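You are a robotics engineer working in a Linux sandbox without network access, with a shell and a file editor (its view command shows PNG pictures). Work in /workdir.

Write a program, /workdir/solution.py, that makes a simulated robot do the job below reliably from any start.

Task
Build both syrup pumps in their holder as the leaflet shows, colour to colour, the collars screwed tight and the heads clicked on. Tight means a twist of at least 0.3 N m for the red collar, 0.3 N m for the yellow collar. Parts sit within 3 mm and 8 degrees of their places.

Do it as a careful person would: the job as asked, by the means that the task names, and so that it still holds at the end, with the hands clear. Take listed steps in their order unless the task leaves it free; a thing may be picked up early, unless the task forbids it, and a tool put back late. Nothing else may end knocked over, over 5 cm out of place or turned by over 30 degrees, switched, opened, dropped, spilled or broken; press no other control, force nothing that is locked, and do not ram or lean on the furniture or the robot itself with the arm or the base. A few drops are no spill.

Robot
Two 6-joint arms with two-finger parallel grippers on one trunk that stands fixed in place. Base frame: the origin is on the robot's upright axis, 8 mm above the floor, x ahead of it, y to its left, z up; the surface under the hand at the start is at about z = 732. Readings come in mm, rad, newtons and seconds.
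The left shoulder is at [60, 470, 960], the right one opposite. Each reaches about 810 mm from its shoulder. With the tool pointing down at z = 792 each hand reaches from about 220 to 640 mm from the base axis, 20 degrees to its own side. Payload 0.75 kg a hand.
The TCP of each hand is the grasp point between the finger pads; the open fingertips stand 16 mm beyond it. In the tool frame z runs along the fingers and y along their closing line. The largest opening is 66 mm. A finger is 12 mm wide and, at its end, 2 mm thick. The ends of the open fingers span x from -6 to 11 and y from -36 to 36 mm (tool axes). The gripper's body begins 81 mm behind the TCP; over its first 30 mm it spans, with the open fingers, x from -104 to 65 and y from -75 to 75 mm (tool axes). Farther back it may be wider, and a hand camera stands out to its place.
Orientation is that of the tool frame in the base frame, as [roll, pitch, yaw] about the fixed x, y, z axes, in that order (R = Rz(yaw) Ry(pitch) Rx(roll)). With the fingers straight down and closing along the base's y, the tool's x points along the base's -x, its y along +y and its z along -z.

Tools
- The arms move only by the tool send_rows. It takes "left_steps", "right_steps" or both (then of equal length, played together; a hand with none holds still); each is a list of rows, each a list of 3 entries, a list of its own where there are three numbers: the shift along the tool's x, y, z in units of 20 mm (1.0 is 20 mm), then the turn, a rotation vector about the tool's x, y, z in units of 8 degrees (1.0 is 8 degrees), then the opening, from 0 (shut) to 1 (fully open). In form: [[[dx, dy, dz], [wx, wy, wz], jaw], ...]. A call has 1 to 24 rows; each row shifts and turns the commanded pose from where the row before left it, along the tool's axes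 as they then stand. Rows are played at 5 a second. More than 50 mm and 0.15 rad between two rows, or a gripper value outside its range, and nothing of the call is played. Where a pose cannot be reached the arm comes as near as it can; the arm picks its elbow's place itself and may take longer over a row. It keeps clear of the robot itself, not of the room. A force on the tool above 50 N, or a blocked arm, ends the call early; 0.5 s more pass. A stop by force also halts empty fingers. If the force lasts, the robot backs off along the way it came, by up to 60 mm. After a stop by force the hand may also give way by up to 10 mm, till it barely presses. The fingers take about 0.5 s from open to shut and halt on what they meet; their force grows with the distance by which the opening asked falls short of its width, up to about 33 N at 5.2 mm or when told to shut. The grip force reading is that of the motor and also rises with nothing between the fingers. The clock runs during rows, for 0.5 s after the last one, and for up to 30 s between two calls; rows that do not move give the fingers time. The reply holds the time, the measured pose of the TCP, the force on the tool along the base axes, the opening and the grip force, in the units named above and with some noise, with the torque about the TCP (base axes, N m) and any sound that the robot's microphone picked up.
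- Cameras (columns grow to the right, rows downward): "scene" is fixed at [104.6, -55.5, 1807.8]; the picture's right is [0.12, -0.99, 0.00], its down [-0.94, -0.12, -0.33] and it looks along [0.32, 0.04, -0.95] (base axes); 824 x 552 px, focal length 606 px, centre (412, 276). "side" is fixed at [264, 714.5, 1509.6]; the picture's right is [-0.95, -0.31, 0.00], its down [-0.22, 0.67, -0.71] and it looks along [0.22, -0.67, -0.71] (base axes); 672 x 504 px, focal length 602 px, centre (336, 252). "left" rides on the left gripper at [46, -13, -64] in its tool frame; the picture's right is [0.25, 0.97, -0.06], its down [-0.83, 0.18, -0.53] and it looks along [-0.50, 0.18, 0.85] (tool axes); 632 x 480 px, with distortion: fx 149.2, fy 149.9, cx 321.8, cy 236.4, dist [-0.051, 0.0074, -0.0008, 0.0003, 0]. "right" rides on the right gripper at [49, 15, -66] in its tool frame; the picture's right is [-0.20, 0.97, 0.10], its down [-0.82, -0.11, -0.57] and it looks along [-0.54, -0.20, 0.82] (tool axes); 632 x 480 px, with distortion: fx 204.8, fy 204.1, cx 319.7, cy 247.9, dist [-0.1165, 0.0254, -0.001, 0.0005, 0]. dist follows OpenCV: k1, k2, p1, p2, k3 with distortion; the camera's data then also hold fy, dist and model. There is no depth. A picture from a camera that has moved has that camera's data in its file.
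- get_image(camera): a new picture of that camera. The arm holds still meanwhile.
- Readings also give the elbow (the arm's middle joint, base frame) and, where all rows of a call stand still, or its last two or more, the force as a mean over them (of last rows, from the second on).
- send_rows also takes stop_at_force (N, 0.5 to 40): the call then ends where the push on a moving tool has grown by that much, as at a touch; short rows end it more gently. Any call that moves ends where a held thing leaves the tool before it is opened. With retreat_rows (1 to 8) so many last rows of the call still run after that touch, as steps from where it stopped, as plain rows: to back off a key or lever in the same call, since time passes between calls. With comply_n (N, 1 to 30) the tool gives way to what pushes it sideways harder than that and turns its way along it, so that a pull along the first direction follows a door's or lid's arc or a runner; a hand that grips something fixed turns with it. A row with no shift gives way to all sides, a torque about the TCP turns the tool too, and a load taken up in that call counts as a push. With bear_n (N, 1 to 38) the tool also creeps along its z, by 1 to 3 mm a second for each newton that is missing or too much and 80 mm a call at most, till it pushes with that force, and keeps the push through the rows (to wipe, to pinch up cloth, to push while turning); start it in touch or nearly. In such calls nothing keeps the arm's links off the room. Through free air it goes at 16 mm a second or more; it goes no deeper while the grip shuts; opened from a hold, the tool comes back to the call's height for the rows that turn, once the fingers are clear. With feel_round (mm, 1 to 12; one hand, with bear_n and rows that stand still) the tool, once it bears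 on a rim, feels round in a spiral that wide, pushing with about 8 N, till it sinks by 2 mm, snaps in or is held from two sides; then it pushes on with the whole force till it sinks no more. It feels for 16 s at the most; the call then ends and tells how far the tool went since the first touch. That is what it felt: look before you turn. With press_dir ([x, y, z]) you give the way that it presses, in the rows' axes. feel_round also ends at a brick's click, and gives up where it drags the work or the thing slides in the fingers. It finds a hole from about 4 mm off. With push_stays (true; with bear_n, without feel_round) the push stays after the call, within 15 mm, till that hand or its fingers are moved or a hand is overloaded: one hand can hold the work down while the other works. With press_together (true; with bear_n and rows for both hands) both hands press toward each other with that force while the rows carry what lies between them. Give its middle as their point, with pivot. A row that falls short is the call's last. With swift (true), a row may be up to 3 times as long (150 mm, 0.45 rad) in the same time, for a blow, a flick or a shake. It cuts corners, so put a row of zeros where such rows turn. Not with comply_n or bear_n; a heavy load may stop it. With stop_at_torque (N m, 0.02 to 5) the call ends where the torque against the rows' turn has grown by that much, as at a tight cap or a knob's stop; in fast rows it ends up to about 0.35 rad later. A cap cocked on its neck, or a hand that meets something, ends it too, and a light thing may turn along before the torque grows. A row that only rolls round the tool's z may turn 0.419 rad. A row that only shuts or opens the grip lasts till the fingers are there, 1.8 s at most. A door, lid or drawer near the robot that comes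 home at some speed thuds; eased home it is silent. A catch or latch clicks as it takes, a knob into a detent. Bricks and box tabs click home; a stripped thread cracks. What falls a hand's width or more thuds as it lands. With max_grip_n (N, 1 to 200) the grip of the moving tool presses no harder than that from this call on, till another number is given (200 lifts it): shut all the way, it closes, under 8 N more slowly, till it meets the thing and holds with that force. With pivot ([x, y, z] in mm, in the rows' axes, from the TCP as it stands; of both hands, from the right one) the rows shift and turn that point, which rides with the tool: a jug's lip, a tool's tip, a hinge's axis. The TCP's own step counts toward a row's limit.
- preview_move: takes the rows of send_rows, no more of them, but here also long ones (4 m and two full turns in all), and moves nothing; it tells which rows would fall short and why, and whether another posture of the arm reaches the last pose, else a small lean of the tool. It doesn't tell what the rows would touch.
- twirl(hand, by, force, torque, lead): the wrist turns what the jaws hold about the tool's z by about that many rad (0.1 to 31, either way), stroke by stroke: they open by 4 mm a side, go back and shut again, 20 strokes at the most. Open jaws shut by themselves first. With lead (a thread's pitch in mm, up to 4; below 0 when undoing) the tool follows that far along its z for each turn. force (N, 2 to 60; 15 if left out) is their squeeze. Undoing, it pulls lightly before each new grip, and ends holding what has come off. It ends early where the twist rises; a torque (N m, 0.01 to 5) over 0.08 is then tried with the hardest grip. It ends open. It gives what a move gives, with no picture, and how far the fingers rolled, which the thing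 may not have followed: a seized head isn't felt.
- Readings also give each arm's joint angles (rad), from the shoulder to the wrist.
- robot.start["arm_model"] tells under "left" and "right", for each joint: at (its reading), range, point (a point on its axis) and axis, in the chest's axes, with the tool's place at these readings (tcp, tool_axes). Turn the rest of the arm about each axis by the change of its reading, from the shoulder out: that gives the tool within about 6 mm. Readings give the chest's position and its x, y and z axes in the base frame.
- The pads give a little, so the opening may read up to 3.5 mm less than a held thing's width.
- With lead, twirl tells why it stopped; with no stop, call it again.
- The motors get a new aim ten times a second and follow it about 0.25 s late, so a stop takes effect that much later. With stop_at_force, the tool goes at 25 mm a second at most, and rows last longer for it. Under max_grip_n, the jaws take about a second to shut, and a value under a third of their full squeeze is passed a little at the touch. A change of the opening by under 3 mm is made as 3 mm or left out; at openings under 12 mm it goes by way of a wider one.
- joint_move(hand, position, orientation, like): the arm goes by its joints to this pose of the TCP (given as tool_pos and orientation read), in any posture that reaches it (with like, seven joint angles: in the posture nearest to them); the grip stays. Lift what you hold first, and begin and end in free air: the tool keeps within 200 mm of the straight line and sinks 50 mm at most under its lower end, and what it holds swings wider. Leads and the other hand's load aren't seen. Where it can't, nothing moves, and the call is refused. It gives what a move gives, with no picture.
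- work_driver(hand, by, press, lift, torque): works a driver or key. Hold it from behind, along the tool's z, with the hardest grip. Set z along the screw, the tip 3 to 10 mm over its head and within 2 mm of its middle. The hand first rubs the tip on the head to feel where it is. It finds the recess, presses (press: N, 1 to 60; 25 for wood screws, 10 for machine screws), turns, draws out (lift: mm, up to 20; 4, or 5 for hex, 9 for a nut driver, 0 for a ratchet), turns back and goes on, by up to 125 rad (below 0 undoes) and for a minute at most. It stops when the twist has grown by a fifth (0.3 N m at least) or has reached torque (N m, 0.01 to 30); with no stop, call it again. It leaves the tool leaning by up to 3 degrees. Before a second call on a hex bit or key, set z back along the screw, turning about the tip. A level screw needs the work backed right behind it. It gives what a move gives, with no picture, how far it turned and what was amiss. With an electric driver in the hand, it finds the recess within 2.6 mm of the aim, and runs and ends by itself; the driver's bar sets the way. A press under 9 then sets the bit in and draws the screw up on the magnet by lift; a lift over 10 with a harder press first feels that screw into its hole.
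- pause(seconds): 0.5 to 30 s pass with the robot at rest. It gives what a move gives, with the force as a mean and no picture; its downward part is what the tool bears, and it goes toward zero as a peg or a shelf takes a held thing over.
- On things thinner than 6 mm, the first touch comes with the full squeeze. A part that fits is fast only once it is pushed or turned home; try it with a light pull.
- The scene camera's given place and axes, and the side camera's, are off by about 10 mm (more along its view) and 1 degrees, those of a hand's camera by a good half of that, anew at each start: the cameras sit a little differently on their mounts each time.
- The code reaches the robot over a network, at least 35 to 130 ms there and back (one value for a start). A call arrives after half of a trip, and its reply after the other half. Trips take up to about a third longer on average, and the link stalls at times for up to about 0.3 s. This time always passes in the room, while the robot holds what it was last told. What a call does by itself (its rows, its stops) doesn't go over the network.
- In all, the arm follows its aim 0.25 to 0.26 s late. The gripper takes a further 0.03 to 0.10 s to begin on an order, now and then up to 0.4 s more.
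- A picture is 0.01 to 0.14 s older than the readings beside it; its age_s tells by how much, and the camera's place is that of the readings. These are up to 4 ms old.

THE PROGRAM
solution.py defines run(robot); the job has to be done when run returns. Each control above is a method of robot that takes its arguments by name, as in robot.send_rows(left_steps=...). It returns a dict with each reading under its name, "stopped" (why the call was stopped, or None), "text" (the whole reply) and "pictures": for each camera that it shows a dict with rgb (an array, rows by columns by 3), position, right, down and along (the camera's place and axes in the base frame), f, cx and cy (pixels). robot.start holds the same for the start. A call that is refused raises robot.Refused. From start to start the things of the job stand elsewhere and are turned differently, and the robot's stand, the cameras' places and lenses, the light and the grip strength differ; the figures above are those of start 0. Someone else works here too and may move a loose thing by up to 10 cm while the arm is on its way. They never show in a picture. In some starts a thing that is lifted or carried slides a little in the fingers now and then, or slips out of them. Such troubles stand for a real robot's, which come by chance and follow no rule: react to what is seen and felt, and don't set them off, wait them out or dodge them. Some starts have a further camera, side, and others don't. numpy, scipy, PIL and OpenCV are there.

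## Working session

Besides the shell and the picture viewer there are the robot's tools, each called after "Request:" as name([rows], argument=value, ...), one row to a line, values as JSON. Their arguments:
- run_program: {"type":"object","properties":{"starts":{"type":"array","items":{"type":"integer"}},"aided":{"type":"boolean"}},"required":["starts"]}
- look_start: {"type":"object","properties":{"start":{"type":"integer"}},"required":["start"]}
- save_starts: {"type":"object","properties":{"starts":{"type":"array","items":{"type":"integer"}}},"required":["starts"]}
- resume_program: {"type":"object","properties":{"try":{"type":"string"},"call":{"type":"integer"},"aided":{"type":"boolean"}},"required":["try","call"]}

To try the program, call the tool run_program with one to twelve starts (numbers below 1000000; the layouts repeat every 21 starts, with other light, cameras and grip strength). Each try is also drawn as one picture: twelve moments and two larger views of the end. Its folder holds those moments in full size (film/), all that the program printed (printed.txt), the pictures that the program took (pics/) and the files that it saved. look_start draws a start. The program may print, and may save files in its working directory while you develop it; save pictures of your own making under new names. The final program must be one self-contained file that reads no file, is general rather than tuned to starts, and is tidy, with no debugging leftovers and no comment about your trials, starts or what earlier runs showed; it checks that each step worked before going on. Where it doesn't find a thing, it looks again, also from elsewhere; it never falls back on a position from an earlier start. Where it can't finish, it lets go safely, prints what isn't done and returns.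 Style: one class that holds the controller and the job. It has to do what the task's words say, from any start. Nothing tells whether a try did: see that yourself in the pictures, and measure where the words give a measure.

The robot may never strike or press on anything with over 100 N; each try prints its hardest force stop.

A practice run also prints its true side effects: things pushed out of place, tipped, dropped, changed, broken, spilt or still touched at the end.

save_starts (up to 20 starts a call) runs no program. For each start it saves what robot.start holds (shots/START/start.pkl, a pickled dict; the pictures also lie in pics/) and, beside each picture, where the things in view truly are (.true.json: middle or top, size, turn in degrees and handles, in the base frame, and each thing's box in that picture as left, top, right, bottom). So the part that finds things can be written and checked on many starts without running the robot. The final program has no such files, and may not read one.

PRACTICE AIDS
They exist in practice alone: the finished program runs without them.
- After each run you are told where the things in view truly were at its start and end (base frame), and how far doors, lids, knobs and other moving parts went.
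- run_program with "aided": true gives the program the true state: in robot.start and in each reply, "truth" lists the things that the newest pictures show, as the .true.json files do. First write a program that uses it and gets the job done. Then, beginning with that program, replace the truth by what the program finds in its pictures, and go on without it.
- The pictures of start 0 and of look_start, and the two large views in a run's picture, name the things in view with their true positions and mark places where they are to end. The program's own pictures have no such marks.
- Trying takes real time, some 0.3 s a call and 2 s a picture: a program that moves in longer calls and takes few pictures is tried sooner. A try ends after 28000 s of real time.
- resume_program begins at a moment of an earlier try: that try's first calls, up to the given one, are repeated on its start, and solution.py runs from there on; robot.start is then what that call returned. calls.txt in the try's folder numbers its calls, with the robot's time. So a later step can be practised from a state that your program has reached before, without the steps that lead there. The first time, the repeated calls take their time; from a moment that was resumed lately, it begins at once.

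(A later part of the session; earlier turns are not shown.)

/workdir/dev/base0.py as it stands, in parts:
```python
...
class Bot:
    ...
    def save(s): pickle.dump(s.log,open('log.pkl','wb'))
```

```bash
cd /workdir && cp dev/sol.py dev/final_056.py && cp dev/stub.py solution.py && cat src/60_handle.py && sed -n 1,100p src/70_job.py
```

```text
    # ------------------------------------------------------------ choosing grasps

    def stack(self, colour):
        return [thing for thing in self.things if thing.pump == colour]

    def fitted(self, kind, colour):
        return next((thing for thing in self.stack(colour) if thing.kind == kind), None)

    def seat(self, kind, colour):
        """The upright pose in which a part is to rest in its pump."""
        holder = self.all_of('holder')[0]
        if kind == 'holder':
            return holder.pose @ shift(self.scale * (50 if colour == holder.colour else -50) * Y)
        base = self.fitted(PARTS[kind].on, colour)
        under = base.pose if base else self.seat(PARTS[kind].on, colour)
        return shift(apply(under, self.scale * PARTS[kind].seat * Z)) @ turn(2, yaw_of(holder.pose))

    def mouth(self, colour):
        """The top of a pump as it stands: what the next part goes into or over."""
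        return max([apply(self.seat('holder', colour), self.scale * 35 * Z)] + [
            apply(thing.pose, self.scale * model(thing.kind, thing.colour).box[-1, 2] * Z)
            for thing in self.stack(colour)], key=lambda point: point[2])

    def drop_off(self, kind, colour):
        """Where a part is let go in its pump, and how far it has to come down to there."""
        pose = shift(self.scale * PARTS[kind].drop * Z) @ self.seat(kind, colour)
        return pose, max(self.mouth(colour)[2] - pose[2, 3], 0) + 25

    def opening_for(self, grip):
        return min(self.scale * grip.width + JAW_ROOM, 66)

    def grasps(self, thing, grip, pose):
        """Tool poses, by tilt and heading, that hold a thing which has this pose."""
        tools = (pose @ shift(self.scale * grip.level * Z) @ attitude(HEADINGS, TILTS)
                 @ shift(grip.offset))
        if thing.kind == 'ball':                             # any deeper, and they pinch its post
            edges = np.where(abs(TILTS) < 0.7, 2.5 * Z, 3.8 * np.sign(TILTS) * X)
            tools = tools @ np.array([[shift(-edge)] for edge in edges])
        ground = apply(pose, self.scale * skin(thing.kind, thing.colour))[:, 2].min()
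        lowest = apply(tools, FINGERTIPS)[..., 2].min(-1)
        tools[..., 2, 3] += np.maximum(np.clip(ground, 0, 11) + 1 - lowest, 0)
        return tools

    def grasp_merits(self, thing, grip, pose, relief, rise=HOVER):
        """The merits of those grasps, by arm, tilt and heading."""
        tools, tilts = self.grasps(thing, grip, pose), np.degrees(abs(TILTS)).round()
        slope = abs(tools[..., 2, 1])
        allowed = (slope < grip.slope) & (tilts == tilts.clip(*grip.tilts)) & (grip.cost < np.inf)
        return np.array([self.merits(arm, tools, self.opening_for(grip), relief, rise, allowed)
                         for arm in self.arms.values()]) - grip.cost - 25 * slope ** 2

    def picks(self, thing, pose, relief):
        return [self.grasp_merits(thing, grip, pose, relief) for grip in GRIPS[thing.kind]]

    def place_merits(self, thing, merits):
        """What each grasp is worth at a place where the thing may be turned by its period."""
        return np.max([np.roll(merits, k, -1)
                       for k in range(0, len(HEADINGS), PARTS[thing.kind].period // 10)], 0)

    def stopovers(self, thing, relief):
        """Poses on free spots of the table in which a thing can be put down for another grasp."""
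        room = MAP_CELL * cv2.distanceTransform(np.uint8(relief[..., 0] < 1), cv2.DIST_L2, 3)
        rows, columns = np.mgrid[:MAP_SIZE[1], :MAP_SIZE[0]]
        spots = MAP_CORNER + MAP_CELL * np.dstack([columns, rows])
        pockets = [self.seat('holder', colour)[:2, 3] for colour in COLOURS]
        room = np.minimum.reduce([room] + [norm(spots - pocket, axis=2) - 70 for pocket in pockets])
        shape, poses = model(thing.kind, thing.colour), []
        for wish in ((360, 0), (360, 160), (360, -160)):
            cost = norm(spots - wish, axis=2) + 8 * np.maximum(shape.radius + 30 - room, 0)
            spot = shift(*spots.reshape(-1, 2)[cost.argmin()], 0)
            poses += [spot @ turn(2, yaw) for yaw in HEADINGS[:PARTS[thing.kind].period // 10:4]]
            if self.pose_of(thing)[2, 2] < 0.7:
                poses += [spot @ turn(2, yaw) @ rest for yaw in HEADINGS[::6]
                          for rest in filter(lies, self.resting_poses(thing))]
        return poses

    def plan(self, thing, colour, direct=True):
        """The best move to get a loose thing into its pump, or to a stopover on the way there."""
        relief, grips = self.relief([thing]), GRIPS[thing.kind]
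        goal, rise = self.drop_off(thing.kind, colour)
        picks = self.picks(thing, thing.pose, relief)
        places = self.place_merits(thing, self.grasp_merits(
            thing, grips[0], goal, self.relief([thing] + self.stack(colour)), rise))
        options = [(picks[0] + places, grips[0], None)] if direct else []
        if not options or options[0][0].max() < AWKWARD:
            for pose in self.stopovers(thing, relief):
                again = self.picks(thing, pose, relief)
                onward = max((again[0] + places).max(), -50 + 10 * pose[2, 2]) - STOPOVER_COST
                options += [(here + self.place_merits(thing, there) + onward, grip, pose)
                            for grip, here, there in zip(grips, picks, again)]
        merits, grip, stopover = max(options, key=lambda option: option[0].max())
        arm, *grasp = np.unravel_index(merits.argmax(), merits.shape)
        return Record(merit=merits.max(), arm=list(self.arms.values())[arm], grip=grip,
                      tool=self.grasps(thing, grip, thing.pose)[tuple(grasp)], stopover=stopover)

    def plan_push(self, thing):
        """The best way for the shut fingers to push a thing to where it can be taken."""
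        crowded, relief, middle = self.relief(), self.relief([thing]), self.middle_of(thing)
        cloud = apply(thing.pose, self.scale * skin(thing.kind, thing.colour)) - middle
        hands = attitude(HEADINGS, TILTS)[:, :, None] @ turn(2, HEADINGS[:18:3])
        tips = apply(hands, FINGERTIPS)
        hands[..., :2, 3] -= tips[..., :2].mean(-2)
        hands[..., 2, 3] -= tips[..., 2].min(-1) + 2.5
        best = Record(merit=-np.inf)
        for way in turn(2, HEADINGS[::2])[:, :3, 0]:
            track = middle + cloud / 2 + np.linspace(0 * way, PUSH * way, 9)[:, None]
            if room_around(relief, track).min() < 0:
                continue
            tools = shift(middle + ((cloud @ way).min() - 9) * way) @ hands
            goal = shift(PUSH * way) @ thing.pose
            gain = max(np.max(self.picks(thing, goal, relief)), -40 - 10 * way[0])
            for arm in self.arms.values():
                merits = self.merits(arm, tools, 0, crowded, HOVER)
                for share in (0.4, 0.8, 1.2):
                    merits = np.minimum(merits, self.merits(
                        arm, shift(share * PUSH * way) @ tools, 0, relief, HOVER, merits > -np.inf))
                if merits.max() + gain > best.merit:
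                    best = Record(merit=merits.max() + gain, arm=arm, way=way,
                                  tool=tools.reshape(-1, 4, 4)[merits.argmax()])
        return best

    # ------------------------------------------------------------ handling

    def grips(self, arm):
        width = self.scale * arm.grip.width
        return 0.7 * width - 3 < arm.width < width + 4

    def approach(self, arm, thing, grip, tool, opening):
        """Brings the fingers down to a thing, following it as the camera sees it better."""
        arm.grip, spot = grip, self.scale * grip.level * Z
        offset = shift(-apply(thing.pose, spot)) @ tool

        def above(rise):
            return shift(apply(thing.pose, spot) + rise * Z) @ offset

        self.rest(self.other(arm))
        self.travel(arm, above(HOVER), opening)
        for rise in (24, 8, 0):
            if rise and self.look(thing, arm) < SEEN:
                self.forget(thing)
                raise RuntimeError(f'the {thing.kind} is not where it was seen')
            if not thing.pump and any(norm((one.pose - tool)[:2, 3]) < 220
                                      for one in self.doubted()):
                raise RuntimeError(f'a thing near the {thing.kind} has been moved')
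            self.sink(arm, above(rise))
        self.settle(arm, above(0), tolerance=(1.1, 1.1, 1.1))
        if norm(apply(self.tool(arm), PAD) - apply(above(0), PAD)) > 4.5:
            raise RuntimeError(f'the fingers do not get down to the {thing.kind}')

    def pick(self, arm, thing, grip, tool):
        self.approach(arm, thing, grip, tool, self.opening_for(grip))
        self.set_jaws(arm, 0, max_grip_n=PARTS[thing.kind].force)
        self.hand_over(thing, arm)
        self.loosen([thing], (0.7, 1.5, 0.7), (0.03, 0.05, 0.06), self.tool(arm) @ shift(PAD))
        for rack in self.all_of('rack'):
            if (abs(apply(inverse(rack.pose), self.middle_of(thing))) < (140, 60, 80)).all():
                self.loosen([rack], (2, 2, 0), (0, 0, 0.015))
        self.lift(arm, 25)
        if not self.grips(arm):
            raise RuntimeError(f'the fingers missed the {thing.kind}')
        self.look(thing, arm)

    def dislodge(self, thing):
        """Pushes a part that no hand can take as it lies.  It then has to be found anew."""
        push = self.plan_push(thing)
        if push.merit == -np.inf:
            self.forget(thing)
            raise RuntimeError(f'no hand can get at the {thing.kind}')
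        arm = push.arm
        self.approach(arm, thing, GRIPS[thing.kind][0], push.tool, 1)
        self.glide(arm, shift(1.2 * PUSH * push.way) @ self.tool(arm, arm.aim), 3)
        self.forget(thing)
        self.lift(arm, HOVER)

    def lift(self, arm, rise):
        self.glide(arm, self.raised(arm, self.tool(arm, arm.aim), rise), 12)

    def release(self, arm, rise=40):
        self.hand_over(arm.held, None)
        self.clicked = False
        self.set_jaws(arm, arm.width + JAW_ROOM + 2)
        self.lift(arm, rise)

    def bring(self, arm, goal, rise, ignore=()):
        """Carries the held thing to rise above a goal.  Gives the yaw there that suits the arm."""
        thing = arm.held
        goals = goal @ turn(2, HEADINGS[::PARTS[thing.kind].period // 10])
        tools = goals @ inverse(thing.pose)
        merits = self.merits(arm, shift(3 * Z) @ tools, self.opening_for(arm.grip),
                             self.relief(ignore), rise - 10)
        if merits.max() == -np.inf:
            raise RuntimeError(f'the {thing.kind} sits in the fingers in a way that is of no use')
        tool = tools[merits.argmax()]
        self.travel(arm, shift(rise * Z) @ tool)
        self.watch(arm, goal[:3, 3] + (rise - 25) * Z, [shift((rise + 20) * Z) @ tool, tool])
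        return shift(-goal[:3, 3]) @ goals[merits.argmax()]

    def lower(self, arm, end, near=1):
        """Goes down to a pose in short steps until it is near; twists the part if it is held up."""
        start, stalls, thing = self.tool(arm, arm.aim), 0, arm.held
        left = self.tool(arm)[2, 3] - end[2, 3]
        while left > (near if stalls < 2 else near + 2) and stalls < len(WRIGGLES):
            height = max(left - 9, -min(2 * stalls, 6))
            aim = between(end, start, [np.clip(height / max((start - end)[2, 3], 1), 0, 1)])[0]
            aim[2, 3] = end[2, 3] + height
            self.correct(arm, thing.pose[:3, 3], (0.5, 0.5, 0.4 * (arm.force[2] < 4)))
            self.glide(arm, aim @ thing.pose @ turn(2, WRIGGLES[stalls]) @ inverse(thing.pose))
            before, left = left, self.tool(arm)[2, 3] - end[2, 3]
            stalls = stalls + 1 if before - left < 2 else 0

    def set_down(self, arm, pose):
        thing = arm.held
        pose = shift(pose[:3, 3]) @ self.bring(arm, pose, 35)
        for gap in (12, 5):
            self.look(thing, self.other(arm), arm)
            self.sink(arm, shift(gap * Z) @ pose @ inverse(thing.pose), thing.pose[:3, 3])
        self.lower(arm, shift(-0.5 * Z) @ pose @ inverse(thing.pose))
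        self.release(arm)
        lean = 0.1 if lies(pose) else 0.004
        self.put(thing, shift((thing.pose - pose)[:3, 3] * (1, 1, 0)) @ pose,
                 (2, 2, 0.4 + 10 * lean), (lean, lean, 0.05))
        if self.look(thing, self.other(arm), arm) < SEEN:
            self.forget(thing)

    def insert(self, arm, colour):
        """Lines the held part up with its pump and lowers it to where it is let go."""
        thing, other = arm.held, self.other(arm)
        lead = self.scale * PARTS[thing.kind].lead * Z
        yaw = self.bring(arm, *self.drop_off(thing.kind, colour), self.stack(colour))

        def over_mouth(gap):
            return shift(self.mouth(colour) + gap * Z - lead) @ yaw @ inverse(thing.pose)

        def goal():
            return shift(self.drop_off(thing.kind, colour)[0][:3, 3]) @ yaw

        self.check_held(arm)
        for gap in (13, 5):
            self.sink(arm, over_mouth(gap), apply(thing.pose, lead))
        self.check_held(arm)
        self.settle(arm, over_mouth(5), apply(thing.pose, lead))
        near = 4 if thing.kind in DROPPED_IN else 1          # the fingers must stay off the rim
        self.lower(arm, goal() @ inverse(thing.pose), near)
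        self.shake_up(colour)
        self.look(thing, other, arm)
        to_mouth = shift((self.mouth(colour)[2] - goal()[2, 3]) * Z)
        error = untwist(inverse(goal() @ to_mouth) @ self.pose_of(thing) @ to_mouth)
        amiss = np.greater((norm(error[:2]), error[2], norm(error[3:5])), PARTS[thing.kind].leeway)
        if not self.clicked and (amiss.any() or not self.grips(arm)):
            raise RuntimeError(f'the {thing.kind} did not go in')

    def shake_up(self, colour, force=1):
        """A pump has play in its pocket, and its parts in one another."""
        if self.stack(colour):
            self.loosen(self.stack(colour), (0.5, 0.5, 0.1), (0.006 * force, 0.006 * force, 0.015),
                        self.seat('bottle', colour))
        for thing in self.stack(colour):
            self.loosen([thing], 0.3, 0.006 * (thing.kind != 'bottle'))

    def recover(self):
        """After a setback: hands up and away, and what they have lost is missing again."""
        for arm in self.arms.values():
            self.mishaps.append(self.tool(arm))
            if arm.held and self.clicked:
                arm.held.pump = arm.held.colour
                self.release(arm)
            if arm.held and not self.grips(arm):
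                self.forget(arm.held)
            if arm.held:
                self.slacken(arm.held, 3)
            elif arm.opening == 0:
                self.set_jaws(arm, arm.width + JAW_ROOM)
            if self.tool(arm)[2, 3] < 220:
                self.lift(arm, 50)
        for thing in self.landmarks():
            if thing.arm is None and thing.kind != 'holder':
                self.loosen([thing], (1, 1, 0), (0, 0, 0.01))

    def put_away(self, arm):
        """Sets the held thing down wherever the grasp allows."""
        thing, relief = arm.held, self.relief()
        spins = turn(2, HEADINGS[::PARTS[thing.kind].period // 10]) @ inverse(thing.pose)
        self.set_down(arm, max(self.stopovers(thing, relief), key=lambda pose: self.merits(
            arm, shift(3 * Z) @ pose @ spins, self.opening_for(arm.grip), relief, HOVER).max()))

    def empty_hands(self):
        for arm in self.arms.values():
            if arm.held:
                self.put_away(arm)

    def withdraw(self):
        for hand in ('left', 'right', 'left'):               # either may be in the other's way
            self.rest(self.arms[hand])

    # ------------------------------------------------------------ the steps of the job

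    def check_seated(self, thing, arm, rise=0):
        """Sees that a part which was let go is in its seat, or at most rise above it."""
        self.loosen([thing], 1, 0.02)
        if self.look(thing, self.other(arm), arm) < SEEN:
            self.forget(thing)
            raise RuntimeError(f'the {thing.kind} is not in its pump')
        if not self.is_seated(thing, thing.pump, rise):
            thing.pump = None
            raise RuntimeError(f'the {thing.kind} sits askew')

    def is_seated(self, thing, colour, rise=0):
        error = untwist(inverse(self.seat(thing.kind, colour)) @ thing.pose)[:3]
        return norm(error[:2]) < 7 and -4 < error[2] < rise + 3 and thing.pose[2, 2] > 0.99

    def count_in(self, thing, colour):
        self.missing.remove(thing)
        self.things.append(thing)
        self.put(thing, self.seat(thing.kind, colour), 0, 0)
        thing.pump = colour

    def is_inside(self, kind, colour, *arms):
        """Looks down a barrel, with one hand after another, for a part that was dropped in.

        The ball hides the light ring of its seat; the spring's coil makes a wider light ring.
        """
        circles = np.multiply.outer((0.3, 3.4, 2, 6, 9), turn(2, HEADINGS)[:, :3, 0]) + 79 * Z
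        for arm in arms:
            if self.vantage(arm, self.mouth(colour), (100, 130), (0,)):
                view = self.snap(arm.hand)
                self.absorb(view, self.landmarks())
                barrel = inverse(self.camera_pose(view)) @ self.fitted('barrel', colour).pose
                spots = F32(project(view.lens, apply(barrel, self.scale * circles)))
                light = cv2.remap(view.images[0][..., 0], spots, None, cv2.INTER_CUBIC).mean(1)
                seat, coil, wall = light[2:] - light[:2].mean()
                if {'ball': seat < 0.06 * wall, 'spring': coil > 0.32 * wall}[kind]:
                    return True
        return False

    def check_dropped_in(self, thing, arm):
        colour = thing.pump
        self.forget(thing)
        self.check_seated(self.fitted('barrel', colour), arm)
        if not self.is_inside(thing.kind, colour, arm):
            raise RuntimeError(f'the {thing.kind} is not to be seen in its barrel')
        self.count_in(thing, colour)

    def twist_on(self, arm, thing):
        """The torque, in N m, with which a thing resists turning clockwise about its axis."""
        lever = (self.tool(arm) - self.pose_of(thing))[:3, 3] / 1000
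        return arm.torque[2] + np.cross(lever, arm.force)[2]

    def swing(self, arm, tool, start, end):
        """Turns a tool pose about the upright through its pads, from one angle to another."""
        centre = shift(apply(tool, PAD))
        angles = np.linspace(start, end, int(abs(end - start) / 0.1) + 3)[1:]
        self.play(arm, [self.joints_for(arm, pose)
                        for pose in centre @ turn(2, angles) @ inverse(centre) @ tool])

    def plan_strokes(self, thing, grip):
        """The arm, first tool pose and angle of the best clockwise stroke on a fitted part."""
        tools = self.grasps(thing, grip, thing.pose)
        merits = self.grasp_merits(thing, grip, thing.pose, self.relief(self.stack(thing.pump)))
        merits[:, abs(TILTS[:, 0]) > 0.8] = -np.inf
        worst = np.minimum.accumulate([np.roll(merits, k, -1) for k in range(13)])[1:]
        worst += 3 * np.log(np.arange(1, 13))[:, None, None, None]
        steps, arm, *grasp = np.unravel_index(worst.argmax(), worst.shape)
        return list(self.arms.values())[arm], tools[tuple(grasp)], HEADINGS[steps + 1]

    def stroke(self, arm, collar, tool, span, twists):
        """Turns the collar until it is tight, by span at most.  Gives the angle that it went."""
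        angle = 0
        while angle < span and not self.is_tight(twists):
            rising = len(twists) > 4 and twists[-1] > np.median(twists) + 0.15
            step = min(np.radians(3 if rising else 11), span - angle + 1e-6)
            self.swing(arm, tool, -angle, -angle - step)
            angle += step
            twists.append(self.twist_on(arm, collar))
        return angle

    def is_tight(self, twists):
        """Well over the twist asked for, or over it for a while, as when the pads slip."""
        gains = np.array(twists[-4:]) - np.median(twists or 0)
        return len(twists) > 4 and (gains[-1] > 1.7 * TIGHT or np.sum(gains > TIGHT) >= 3)

    def tighten(self, collar):
        """Screws a collar down stroke by stroke, until its twist shows that it is tight."""
        upright = shift(collar.pose[:3, 3]) @ turn(2, yaw_of(collar.pose))
        self.put(collar, upright, 0.7, 0.01)
        grip = GRIPS['collar'][0]
        arm, tool, span = self.plan_strokes(collar, grip)
        offset, twists, total = shift(-upright[:3, 3]) @ tool, [], 0
        self.approach(arm, collar, grip, tool, self.opening_for(grip))
        while True:
            tool = shift(collar.pose[:3, 3] - 1.5 * Z) @ offset
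            self.set_jaws(arm, 0, max_grip_n=PARTS['collar'].force)
            angle = self.stroke(arm, collar, tool, span, twists)
            total += angle
```

Request:
run_program(starts=[114], aided=true)

```text
start 114: the program ran to its end; ended at 1154 s after 806 calls; force stops 0; side effects: none; picture: runs/057_start114/film.png
truly, at the start (base frame, mm): strawberry bottle middle [711.0, 362.0, 787.0], turned -136.0 degrees; pump barrel middle [409.0, 524.0, 789.0], turned 93.0 degrees; pump spring middle [651.0, 361.0, 757.0], turned -175.0 degrees; pump plunger middle [512.0, 121.0, 771.0], turned -119.0 degrees; mango bottle middle [299.0, -186.0, 787.0], turned 3.0 degrees; pump barrel middle [465.0, -42.0, 789.0], turned 176.0 degrees; valve ball middle [537.0, -128.0, 766.0], turned -116.0 degrees; pump spring middle [549.0, -353.0, 757.0], turned 39.0 degrees; pump plunger middle [672.0, -312.0, 767.0], turned -107.0 degrees; red collar middle [400.0, 123.0, 756.0], turned 170.0 degrees; red pump head middle [635.0, 409.0, 753.0], turned 159.0 degrees; yellow collar middle [369.0, 46.0, 756.0], turned 146.0 degrees; yellow pump head middle [342.0, -300.0, 753.0], turned 6.0 degrees; drying rack middle [502.0, -201.0, 759.0], turned -116.0 degrees; drying rack middle [535.0, 364.0, 759.0], turned -94.0 degrees; leaflet middle [716.0, 78.0, 875.0], turned -91.0 degrees
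truly, at the end (base frame, mm): strawberry bottle middle [510.0, 136.0, 791.0], turned -179.0 degrees; pump barrel middle [510.0, 135.0, 800.0], turned 37.0 degrees; pump spring middle [510.0, 135.0, 816.0], turned -174.0 degrees; pump plunger middle [510.0, 136.0, 855.0], turned -125.0 degrees; mango bottle middle [512.0, 41.0, 791.0], turned 90.0 degrees; pump barrel middle [512.0, 40.0, 800.0], turned 178.0 degrees; pump spring middle [512.0, 41.0, 816.0], turned 137.0 degrees; pump plunger middle [512.0, 41.0, 855.0], turned -30.0 degrees; red collar middle [510.0, 136.0, 837.0], turned -154.0 degrees; red pump head middle [497.0, 136.0, 880.0], turned -89.0 degrees; yellow collar middle [512.0, 41.0, 837.0], turned 160.0 degrees; yellow pump head middle [499.0, 40.0, 880.0], turned -89.0 degrees; drying rack middle [535.0, 365.0, 759.0], turned -94.0 degrees
```

```bash
cd /workdir && cp dev/sol.py solution.py; grep -n "find\|scale" runs/057_start114/log.txt | cut -c1-150; grep -n "head" runs/057_start114/log.txt | cut -c1-190 | head -30; diff <(cut -d' ' -f1,4 runs/056_start114/calls.txt) <(cut -d' ' -f1,4 runs/057_start114/calls.txt) | head -5; cat dev/resurvey.py dev/relook.py dev/show.py
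```

```text
1:[39 85s] find 0.62 holder at [510.3  83.2   0.2] ax [0.1 0. ]
2:[39 85s] find 0.85 rack at [ 500.3 -206.    -0.2] ax [-0.1  0. ] ERR [1.8 4.9 3.6]
3:[39 85s] find 0.87 rack at [536.4 358.9   0.1] ax [ 0.  -0.1] ERR [-1.4  5.2  3.4]
4:[39 85s] find 1.00 leaflet at [620.   75.2   1. ] ax [-0.6 -0. ] ERR [6.  5.7 7.8]
5:[39 85s] find 0.73 bottle at [714.  356.1  -0.4] ax [-0.4 -0.1] yaw 43 ERR [-2.7  6.   3.4] tyaw -136.0
6:[39 85s] find 0.66 bottle at [ 296.  -189.4    0.3] ax [0.1 0. ] yaw 2 ERR [2.9 3.4 2.6] tyaw 3.0
7:[39 85s] find 0.88 collar at [400.3 119.3   0.1] ax [0.1 0. ] ERR [-0.3  3.7  3.1]
8:[39 85s] find 0.85 collar at [367.9  42.2  -0.1] ax [ 0.1 -0.1] ERR [1.1 3.9 3.2]
9:[39 85s] find 0.93 head at [632.3 391.6  -0.1] ax [-0.  0.] yaw -111 ERR [-1.6  5.9  3.2] tyaw 159.0
10:[39 85s] find 0.73 head at [ 337.9 -291.7   -0. ] ax [-0. -0.] yaw 95 ERR [3.  4.  3.1] tyaw 6.0
11:[39 85s] find 0.79 barrel at [411.8 519.7   0.2] ax [ 0.1 -0.1] ERR [-2.9  4.4  2.4]
12:[39 85s] find 0.60 barrel at [463.9 -47.4  -0.2] ax [ 0.  -0.1] ERR [1.1 5.5 2.9]
13:[39 85s] find 0.71 plunger at [512.2 115.8   3.3] ax [-0.1  0.1] ERR [-0.2  5.2  3.4]
14:[39 85s] find 0.85 plunger at [ 668.8 -318.6   -0.1] ax [-0.  0.] ERR [3.2 6.6 2.6]
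15:[39 85s] find 0.68 ball at [ 535.4 -133.4   18.7] ax [-0.  0.] ERR [1.6 5.4 1.7]
16:[39 85s] find 0.63 ball at [530.1 277.9  19.2] ax [-0. -0.] ERR [-1.1  5.1  1.3]
17:[39 85s] find 0.84 spring at [ 545.2 -359.4    0.1] ax [0.1 0.1] ERR [3.8 6.3 3.2]
18:[39 85s] find 0.75 spring at [652.6 354.6  -0.1] ax [0.1 0.1] ERR [-1.6  6.4  3.3]
19:[39 85s] scale 0.951 red
9:[39 85s] find 0.93 head at [632.3 391.6  -0.1] ax [-0.  0.] yaw -111 ERR [-1.6  5.9  3.2] tyaw 159.0
10:[39 85s] find 0.73 head at [ 337.9 -291.7   -0. ] ax [-0. -0.] yaw 95 ERR [3.  4.  3.1] tyaw 6.0
255:[704 1017s] CHECKPOINT head red 1
256:[704 1017s] plan head red -1.5 left tilt 10 g15 None 0.2s
257:[706 1022s]   look1 0.85 [0.85] head at [632.3 390.5  -0.1] ax [0.  0.3] yaw -111 ERR [-1.6  6.9  2.9] tyaw 159.0 moved 0.2 0.3
258:[708 1024s]   look1 0.82 [0.82] head at [632.1 390.5  -0.1] ax [0.  0.2] yaw -111 ERR [-1.6  7.   2.9] tyaw 159.0 moved 0.1 0.4
261:[719 1034s]   look1 0.82 [0.82, 0.81] head at [631.9 391.3  24.2] ax [0.8 0.5] yaw -112 ERR [-1.6  7.2  3.7] tyaw 159.0 moved 1.7 1.3
262:[724 1048s]   look2 0.90 [0.9] head at [511.8 124.9 160.5] ax [0.6 0.3] yaw 1 ERR [-0.6  5.3  2.2] tyaw -88.0 moved 0.4 0.5
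263:[728 1050s]   look2 0.89 [0.89] head at [509.4 130.8 138.3] ax [ 1.1 -0.7] yaw 1 ERR [-1.3  5.5  3.4] tyaw -89.0 moved 0.1 0.2
266:[736 1056s]   look2 0.84 [0.84] head at [511.4 129.2 131.3] ax [-0.4  0.2] yaw 1 ERR [-1.   5.9  2.7] tyaw -89.0 moved 0.1 0.2
269:[744 1061s]   look2 0.85 [0.85] head at [511.6 129.5 126.8] ax [-0.3  0. ] yaw 1 ERR [-1.3  5.7  3.3] tyaw -89.0 moved 0.3 0.2
270:[748 1065s]   look2 0.81 [0.81] head at [510.7 129.9 127.2] ax [-0.3  0. ] yaw 1 ERR [-1.3  6.4  2.9] tyaw -89.0 moved 1.1 0.6
271:[748 1065s] CHECKPOINT head yellow 1
272:[748 1065s] plan head yellow -3.1 right tilt 35 g15 None 0.2s
273:[752 1077s]   look1 0.96 [0.96] head at [ 338.  -293.     0.1] ax [ 0.1 -0.2] yaw 95 ERR [3.  5.3 3. ] tyaw 6.0 moved 0.1 0.3
274:[754 1079s]   look1 0.89 [0.89] head at [ 337.9 -292.9    0.1] ax [ 0.1 -0.2] yaw 94 ERR [3.1 5.3 2.9] tyaw 6.0 moved 0.1 0.3
277:[759 1084s]   look1 0.89 [0.89] head at [ 336.2 -293.5   24.8] ax [ 0.8 -0.1] yaw 94 ERR [2.8 4.8 2.2] tyaw 5.0 moved 0.3 0.4
278:[766 1106s]   look2 0.80 [0.8] head at [513.8  33.8 161.2] ax [ 0.3 -0.2] yaw 1 ERR [-0.5  6.4  2.7] tyaw -89.0 moved 0.3 0.6
279:[770 1110s]   look2 0.79 [0.79] head at [511.6  34.5 144.5] ax [-0.  -0.2] yaw 1 ERR [-1.3  5.7  2.5] tyaw -89.0 moved 0.1 0.3
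282:[782 1122s]   look2 0.80 [0.8] head at [512.2  35.1 135.8] ax [-1.4 -1.5] yaw 1 ERR [-0.7  6.3  2.5] tyaw -88.0 moved 0.0 0.2
285:[797 1132s]   look2 0.84 [0.84] head at [512.8  36.6 127.6] ax [-1.4 -1.5] yaw 1 ERR [-1.2  5.9  2.7] tyaw -88.0 moved 0.1 0.2
286:[801 1136s]   look2 0.74 [0.74, 0.72] head at [511.9  35.  127.5] ax [-1.3 -2.5] yaw 2 ERR [-0.3  5.8  2.8] tyaw -89.0 moved 1.8 1.4
75,76c75,76
< 75 send_rows
< 76 get_image
---
> 75 get_image
"""replays the survey on saved views: resurvey.py RUNGLOB..."""
import sys; sys.path.insert(0,'/workdir/dev')
from harness import *
import glob
from multiprocessing import Pool
class Re(PumpBuilder):
    def take_command(s,a): pass
    def withdraw(s): pass
    def travel(s,*a): pass
    def rest(s,*a): pass
    def size_up(s,l,p,V):
        t0=time.time(); super().size_up(l,p,V); s.notes.append(f"W{420*l.size:.0f} {time.time()-t0:.0f}s")
    def sweep(s,spots): s.notes.append('SWEEP '+' '.join(t.kind for t in s.missing)); raise StopIteration
    def find(s,t,V,nd):
        r=super().find(t,V,nd); t.score=r; return r
    def snap(s,cam):
        d=s.queue[cam].pop(0)
        if isinstance(d,int): v=view_of(s,s.run,d)
        else: s.robot.cur=d; s.take_readings(dict(d['read'],text='')); v=super().snap(cam); v.rgb=d['rgb']
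        s.V.append(v); return v
def prepare(run,cls=Re):
    q={'scene':[],'left':[],'right':[],'side':[]}
    if os.path.exists(run+'/log.pkl'):
        L=pickle.load(open(run+'/log.pkl','rb')); b=cls(Fake(L)); ex=[t for d in L for t in d['truth']]
        for d in L: q[d['cam']].append(d)
    else:
        ns=sorted(int(f[:-4]) for f in os.listdir(run+'/v') if f.endswith('pkl'))[:17]; b,_=restore(cls,f'{run}/v/{ns[0]}.pkl'); ex=[]
        for n in ns: q[load(f'{run}/v/{n}.pkl')[2]['camera']].append(n)
    for t in b.missing: t.doubt=0
    b.queue=q; b.run=run; b.notes=[]; b.V=[]; return b,ex
ALL=pickle.load(open('/workdir/tmp/layouts.pkl','rb')) if os.path.exists('/workdir/tmp/layouts.pkl') else {}
def check(b,T):
    pairs=[]
    for t in b.things:
        C=[x for x in T if t.kind in x['name']]
        if C and t.kind in PARTS:
            c=b.middle_of(t); x=min(C,key=lambda x:norm((x['centre']-c)[:2])); pairs.append((t,c,np.array(x['centre'])))
    P=np.array([p[1] for p in pairs]); D=np.array([p[2]-p[1] for p in pairs]); ok=norm((D-np.median(D,0))[:,:2],axis=1)<18
    A=np.c_[np.ones(len(P)),P[:,:2]]; R=D-A@np.linalg.lstsq(A[ok],D[ok],rcond=None)[0]
    return [f'{"WRONG " if norm(r)>5 else ""}{t.kind}{t.score:.2f}'+(f'{c[:2].round()}{r.round()}' if norm(r)>5 else '') for (t,c,_),r in zip(pairs,R) if norm(r)>5 and t.kind!='head' or norm(r)>12 or t.score<.45]
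def go(run):
    t0=time.time(); b,ex=prepare(run); st=int(run.split('start')[-1])
    try: b.survey()
    except StopIteration: pass
    if b.missing: b.notes.append('MISSING '+' '.join(t.kind for t in b.missing))
    pickle.dump(({k:v for k,v in b.__dict__.items() if k not in('robot','queue')},truth(st,ex)),open(f'/tmp/sv_{st}.pkl','wb'))
    return f"{run.split('/')[-1]} L{st%21} {time.time()-t0:.0f}s mean {np.mean([t.score for t in b.things if t.kind in PARTS]):.2f} "+' '.join(b.notes+check(b,truth(st,ex)))
def cached(st):
    d,T=pickle.load(open(f'/tmp/sv_{st}.pkl','rb')); b=Re.__new__(Re); b.__dict__.update(d); return b,T
if __name__=='__main__':
    runs=[r for g in sys.argv[1:] for r in sorted(glob.glob('/workdir/runs/'+g))]
    with Pool(2) as p:
        for r in p.imap(go,runs): print(r,flush=True)
"""replays logged looks under variants"""
import sys; sys.path.insert(0,'/workdir/dev')
from harness import *
import glob,sol
from multiprocessing import Pool
class RL(Dev):
    def snap(s,cam): return view_of(s,s.run,s.q.pop(0))
    def say(s,*a): pass
    def tr(s,t): return ''
def looks(globs,kind):
    out=[]
    for run in [r for g in globs for r in sorted(glob.glob('/workdir/runs/'+g))]:
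        L=[]
        for l in open(run+'/log.txt'):
            m=re.match(r'\[(\d+) \d+s\]\s+look(\d) ([\d.]+) \[.*?\] (\w+) at \[(.*?)\].*ERR \[(.*?)\]',l)
            if m: L.append(Record(run=run,n=int(m[1]),k=int(m[2]),score=float(m[3]),kind=m[4],at=np.array(m[5].split(),float),err=np.array(m[6].split(),float)))
        G=[x for x in L if x.score>.55 and x.kind not in('spring','head')]
        for x in L:
            if x.kind==kind and G:
                w=np.array([1/(30+norm(g.at-x.at))**2/(50+abs(g.n-x.n)) for g in G]); A=np.array([np.r_[1,(g.at-x.at)[:2]/100] for g in G]); w/=w.sum()
                x.gauge=np.linalg.solve(A.T*w@A+np.diag([0,.01,.01]),A.T*w@np.array([g.err for g in G]))[0]; out.append(x)
    return out
def replay(x):
    b,_=restore(RL,f'{x.run}/v/{x.n}.pkl'); b.run=x.run; b.q=list(range(x.n-x.k+1,x.n+1)); b.reply={'time_s':0}
    for t in b.things+b.missing: t.doubt=0
    t=min(b.all_of(x.kind),key=lambda t:norm(b.pose_of(t)[:3,3]-x.at)); s=b.look(t,*list(b.arms.values())[:x.k])
    return s,x.err-x.gauge-(b.pose_of(t)[:3,3]-x.at),('held' if t.arm else 'pump' if t.pump else 'loose')+str(x.k)
def compare(globs,kind,variants,worst=0):
    global job
    def job(x):
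        R=[]
        for f in variants: f(); R.append(replay(x))
        return R
    X_=looks(globs,kind)
    with Pool(2) as p: R=p.map(job,X_)
    for c in sorted({r[0][2] for r in R}):
        S=np.array([[q[0] for q in r] for r in R if r[0][2]==c]); E=np.array([[norm(q[1][:2]) for q in r] for r in R if r[0][2]==c])
        print(kind,c,len(S),'score p10',np.percentile(S,10,0),'p50',np.median(S,0),'| err p50',np.median(E,0).round(1),'p90',np.percentile(E,90,0).round(1))
    for x,r in sorted(zip(X_,R),key=lambda p:min(q[0] for q in p[1]))[:worst]: print('  ',x.run[14:],x.n,r[0][2],np.array([q[0] for q in r]),np.array([norm(q[1]) for q in r]).round(1))
import sys; sys.path.insert(0,'/workdir/dev')
from harness import *
import glob
# show.py half RUN:kind:n1,n2r,n3p ... : crops around the held/nearest thing (r raw, p overlay before absorbing, h hues)
os.system('rm -f /workdir/tmp/a.png'); half=int(sys.argv[1]); ims=[]
for arg in sys.argv[2:]:
  run,kind,ns=arg.split(':'); run=glob.glob('/workdir/runs/'+run.replace('_','*start'))[0]
  for n in ns.split(','):
    mode=n.lstrip('0123456789'); n=int(n.rstrip('rph')); n=min((int(f[:-4]) for f in os.listdir(run+'/v')),key=lambda m:abs(m-n-.1))
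    b,v=load_view(run,n); W=b.landmarks()
    if mode=='': R=b.absorb(v,W); print(n,v.camera,' '.join(f'{o.thing.kind[:4]}{o.score:.2f}/{b.likeness(v,o):.2f}/{o.length:.0f}' for o in R if o.thing.kind==kind))
    k=max(1,round(180/half)) if half else 1
    im=cv2.resize(np.clip(v.rgb*(120/np.percentile(v.rgb,70)),0,255).astype(np.uint8),None,fx=k,fy=k,interpolation=cv2.INTER_CUBIC) if mode=='r' else overlay(b,v,b.things+b.fingers(v),k=k)
    if mode=='h': im=cv2.resize(np.uint8([(0,0,255),(255,0,0),(255,255,0),(160,110,50),(0,0,0),(255,255,255),(90,120,140)])[v.hues],None,fx=k,fy=k,interpolation=cv2.INTER_NEAREST)
    if half:
        C=b.camera_pose(v); t=min(b.all_of(kind) or [t for t in b.missing if t.kind==kind],key=lambda t:min(norm(b.pose_of(t)[:3,3]-b.tool(a)[:3,3]) for a in b.arms.values() if a.held or norm(b.tool(a)[:2,3]-(270,500*a.side))>60))
        u=np.clip(project(v.lens,apply(inverse(C)@b.pose_of(t),model(t.kind,t.colour).middle*b.scale*(1.4 if kind in('barrel','bottle') else 1))),half,v.lens.size-half).astype(int)
        im=im[(u[1]-half)*k:(u[1]+half)*k,(u[0]-half)*k:(u[0]+half)*k]
    ims.append(im)
mont(ims,'/workdir/tmp/a.png',min(len(ims),4 if half else 2))
```

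```bash
cd /workdir && python - <<'E'
from PIL import Image, ImageDraw
import glob
T=[]
for run in ('056','057'):
    for f in sorted(glob.glob(f'runs/{run}_start114/film/*')):
        im=Image.open(f).convert('RGB'); w,h=im.size
        x,y=int(w*0.3),int(h*0.61)
        im=im.crop((x-50,y-50,x+50,y+50)).resize((220,220),Image.LANCZOS); ImageDraw.Draw(im).text((3,3),run+f.split('/')[-1],fill=(255,255,0)); T.append(im)
W=Image.new('RGB',(1320,880))
for i,im in enumerate(T): W.paste(im,((i%6)*220,(i//6)*220))
W.save('/tmp/m.png')
E
for n in 744 746 752 754 761 763; do cat runs/056_start114/pics/${n}_left.json | cut -c1-160; echo; done; ls runs/057_start114/pics | grep json | tail -32 | head -5; sed -n 20,60p runs/057_start114/log.txt | cut -c1-170
```

```text
{"position": [584.3, 465.0, 862.7], "right": [0.9404, 0.3338, -0.066], "down": [0.2699, -0.6136, 0.742], "along": [0.2072, -0.7156, -0.6671], "f": 235.5, "cx": 

{"position": [585.3, 463.1, 835.5], "right": [0.9388, 0.3369, -0.0716], "down": [0.2771, -0.615, 0.7383], "along": [0.2046, -0.713, -0.6706], "f": 235.5, "cx": 

{"position": [624.7, 375.5, 896.7], "right": [-0.9459, -0.3083, 0.1018], "down": [-0.2601, 0.9072, 0.3307], "along": [-0.1943, 0.2863, -0.9383], "f": 235.5, "cx

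{"position": [638.7, 370.6, 865.2], "right": [-0.9444, -0.3095, 0.1111], "down": [-0.2573, 0.9059, 0.3365], "along": [-0.2049, 0.2892, -0.9352], "f": 235.5, "cx

{"position": [647.7, 448.1, 885.1], "right": [0.8538, -0.5172, 0.0599], "down": [-0.4389, -0.6532, 0.6171], "along": [-0.28, -0.5532, -0.7846], "f": 235.5, "cx"

{"position": [655.9, 442.3, 845.2], "right": [0.8542, -0.5179, 0.0456], "down": [-0.4292, -0.653, 0.624], "along": [-0.2933, -0.5526, -0.7801], "f": 235.5, "cx"

697_left.json
712_left.json
726_left.json
740_left.json
752_right.json
[39 85s] CHECKPOINT bottle red 1
[39 85s] plan plunger red -6.6 left tilt 5 g37 [350. 180.   0.   0.   0.   0.] 1.1s
[41 120s]   look1 0.70 [0.7] plunger at [512.2 116.    3.3] ax [-0.1  0.1] ERR [-0.2  5.   3.2] moved 0.1 0.3
[43 122s]   look1 0.64 [0.64, 0.64, 0.65] plunger at [512.1 116.1   3.3] ax [-0.2  0.1] ERR [-0.   4.8  3.2] moved 0.2 0.1
[45 125s]   settle [-0.1  1.2  0.3] -> [-0.1  1.2  0.3] 0
[46 126s]   grip 8.1 23.1
[48 128s]   look1 0.70 [0.7] plunger at [514.  115.6  29.8] ax [-0.2  1.8] ERR [0.1 4.6 3.6] moved 0.5 1.8
[53 138s]   look2 0.81 [0.81] plunger at [349.4 180.9  35.1] ax [-0.1 -0.9] ERR [-0.4  3.5  2.8] moved 0.6 0.7
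[56 140s]   look2 0.86 [0.86] plunger at [350.7 179.5  12.5] ax [-0.2  0.3] ERR [0.4 3.4 2.6] moved 0.3 0.5
[60 145s]   lower 1.2/9N 1.2/7N 1.1/11N xy [-0.2  0.7]
[64 148s]   look2 0.89 [0.89] plunger at [350.1 181.2  -0. ] ax [-0.1  0.1] ERR [-0.1  3.8  3.1] moved 0.7 0.2
[64 148s] CHECKPOINT bottle red 2
[64 148s] plan bottle red -2.3 left tilt 30 g88 None 0.1s
[68 162s]   look1 0.82 [0.82] bottle at [713.7 356.3   0.5] ax [-0.6 -0.1] yaw 43 ERR [-2.2  5.8  2.7] tyaw -136.0 moved 0.2 0.3
[70 164s]   look1 0.77 [0.77] bottle at [713.8 356.2   0.5] ax [-0.6 -0.1] yaw 43 ERR [-2.3  5.9  2.7] tyaw -136.0 moved 0.1 0.1
[72 166s]   settle [-0.1  0.1  1.1] -> [-0.1  0.1  1.1] 0
[73 167s]   grip 29.4 33.1
[75 169s]   look1 0.74 [0.74] bottle at [715.  355.4  24.5] ax [-0.8 -0.1] yaw 43 ERR [-2.3  5.6  2.7] tyaw -136.0 moved 0.8 0.2
[80 182s]   look2 0.65 [0.65, 0.69] bottle at [509.1 130.2  58.7] ax [-0.1 -0.5] yaw 2 ERR [-0.   5.2  3.4] tyaw -179.0 moved 0.6 1.0
[84 186s]   look2 0.64 [0.64, 0.65, 0.64, 0.63, 0.65, 0.43, 0.65, 0.67, 0.41, 0.61, 0.61] bottle at [508.3 133.6  37. ] ax [ 0.7 -0.7] yaw 1 ERR [-0.8  5.9  4.1] tyaw -17
[88 191s]   settle [-1.1  3.  -1.7] -> [0.3 0.8 0.5] 4
[92 196s]   lower 26.4/2N 17.4/3N 8.0/3N 0.1/3N xy [ 0.  -0.4]
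[94 196s]   look2 0.68 [0.68] bottle at [509.2 129.9   4.3] ax [0.  0.3] yaw 0 ERR [-0.2  5.9  3.7] tyaw -179.0 moved 0.5 0.7
[98 199s]   look2 0.75 [0.75] bottle at [509.8 129.8   3.6] ax [-0.3 -0.1] yaw 1 ERR [-0.5  5.3  3.4] tyaw -179.0 moved 1.0 0.6
[98 199s] CHECKPOINT bottle yellow 1
[98 199s] plan bottle yellow -2.5 right tilt 35 g88 None 0.2s
[101 210s]   look1 0.81 [0.81] bottle at [ 295.9 -189.8    0.3] ax [-0.1  0.1] yaw 2 ERR [3.1 3.7 2.8] tyaw 3.0 moved 0.1 0.2
[103 212s]   look1 0.77 [0.77] bottle at [ 296.  -189.9    0.2] ax [-0.1  0.2] yaw 3 ERR [3.1 3.8 2.8] tyaw 3.0 moved 0.2 0.2
[106 216s]   settle [ 0.7 -2.4  1. ] -> [-0.4 -0.2  0.2] 1
[107 217s]   grip 28.9 33.0
[109 218s]   look1 0.67 [0.67] bottle at [ 297.4 -189.3   26.2] ax [-0.3  0.3] yaw 3 ERR [2.8 4.1 2.9] tyaw 3.0 moved 0.6 0.3
[114 231s]   look2 0.69 [0.62, 0.69, 0.7] bottle at [511.5  38.7  57.7] ax [-1.4 -1.2] yaw 93 ERR [-0.4  5.2  3.2] tyaw 94.0 moved 2.9 2.7
[118 235s]   look2 0.56 [0.56, 0.58, 0.62, 0.38, 0.58, 0.18, 0.42, 0.64, 0.34, 0.57, 0.57] bottle at [510.2  35.3  38.6] ax [-0.1  0. ] yaw 91 ERR [-0.1  4.7  3.3] tyaw 9
[118 235s]   settle [-0.2 -0.3 -0.2] -> [-0.2 -0.3 -0.2] 0
[122 242s]   lower 24.9/2N 14.7/1N 6.0/2N -0.8/3N xy [-0.  -0.8]
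[124 242s]   look2 0.62 [0.62, 0.62, 0.63] bottle at [510.7  35.5   3.4] ax [-0.2 -0.1] yaw 91 ERR [0.5 4.7 3.3] tyaw 91.0 moved 0.3 0.2
[128 247s]   look2 0.73 [0.73] bottle at [511.   36.    3.3] ax [-0.4 -0.7] yaw 91 ERR [0.3 4.5 3.5] tyaw 91.0 moved 0.6 0.5
[128 247s] CHECKPOINT barrel red 1
[128 247s] plan barrel red -0.9 left tilt 10 g87.2 None 0.2s
[128 247s] plan barrel yellow -1.6 left tilt 30 g87.2 None 0.2s
[128 247s] plan barrel red -1.6 left tilt 25 g87.2 None 0.2s
```

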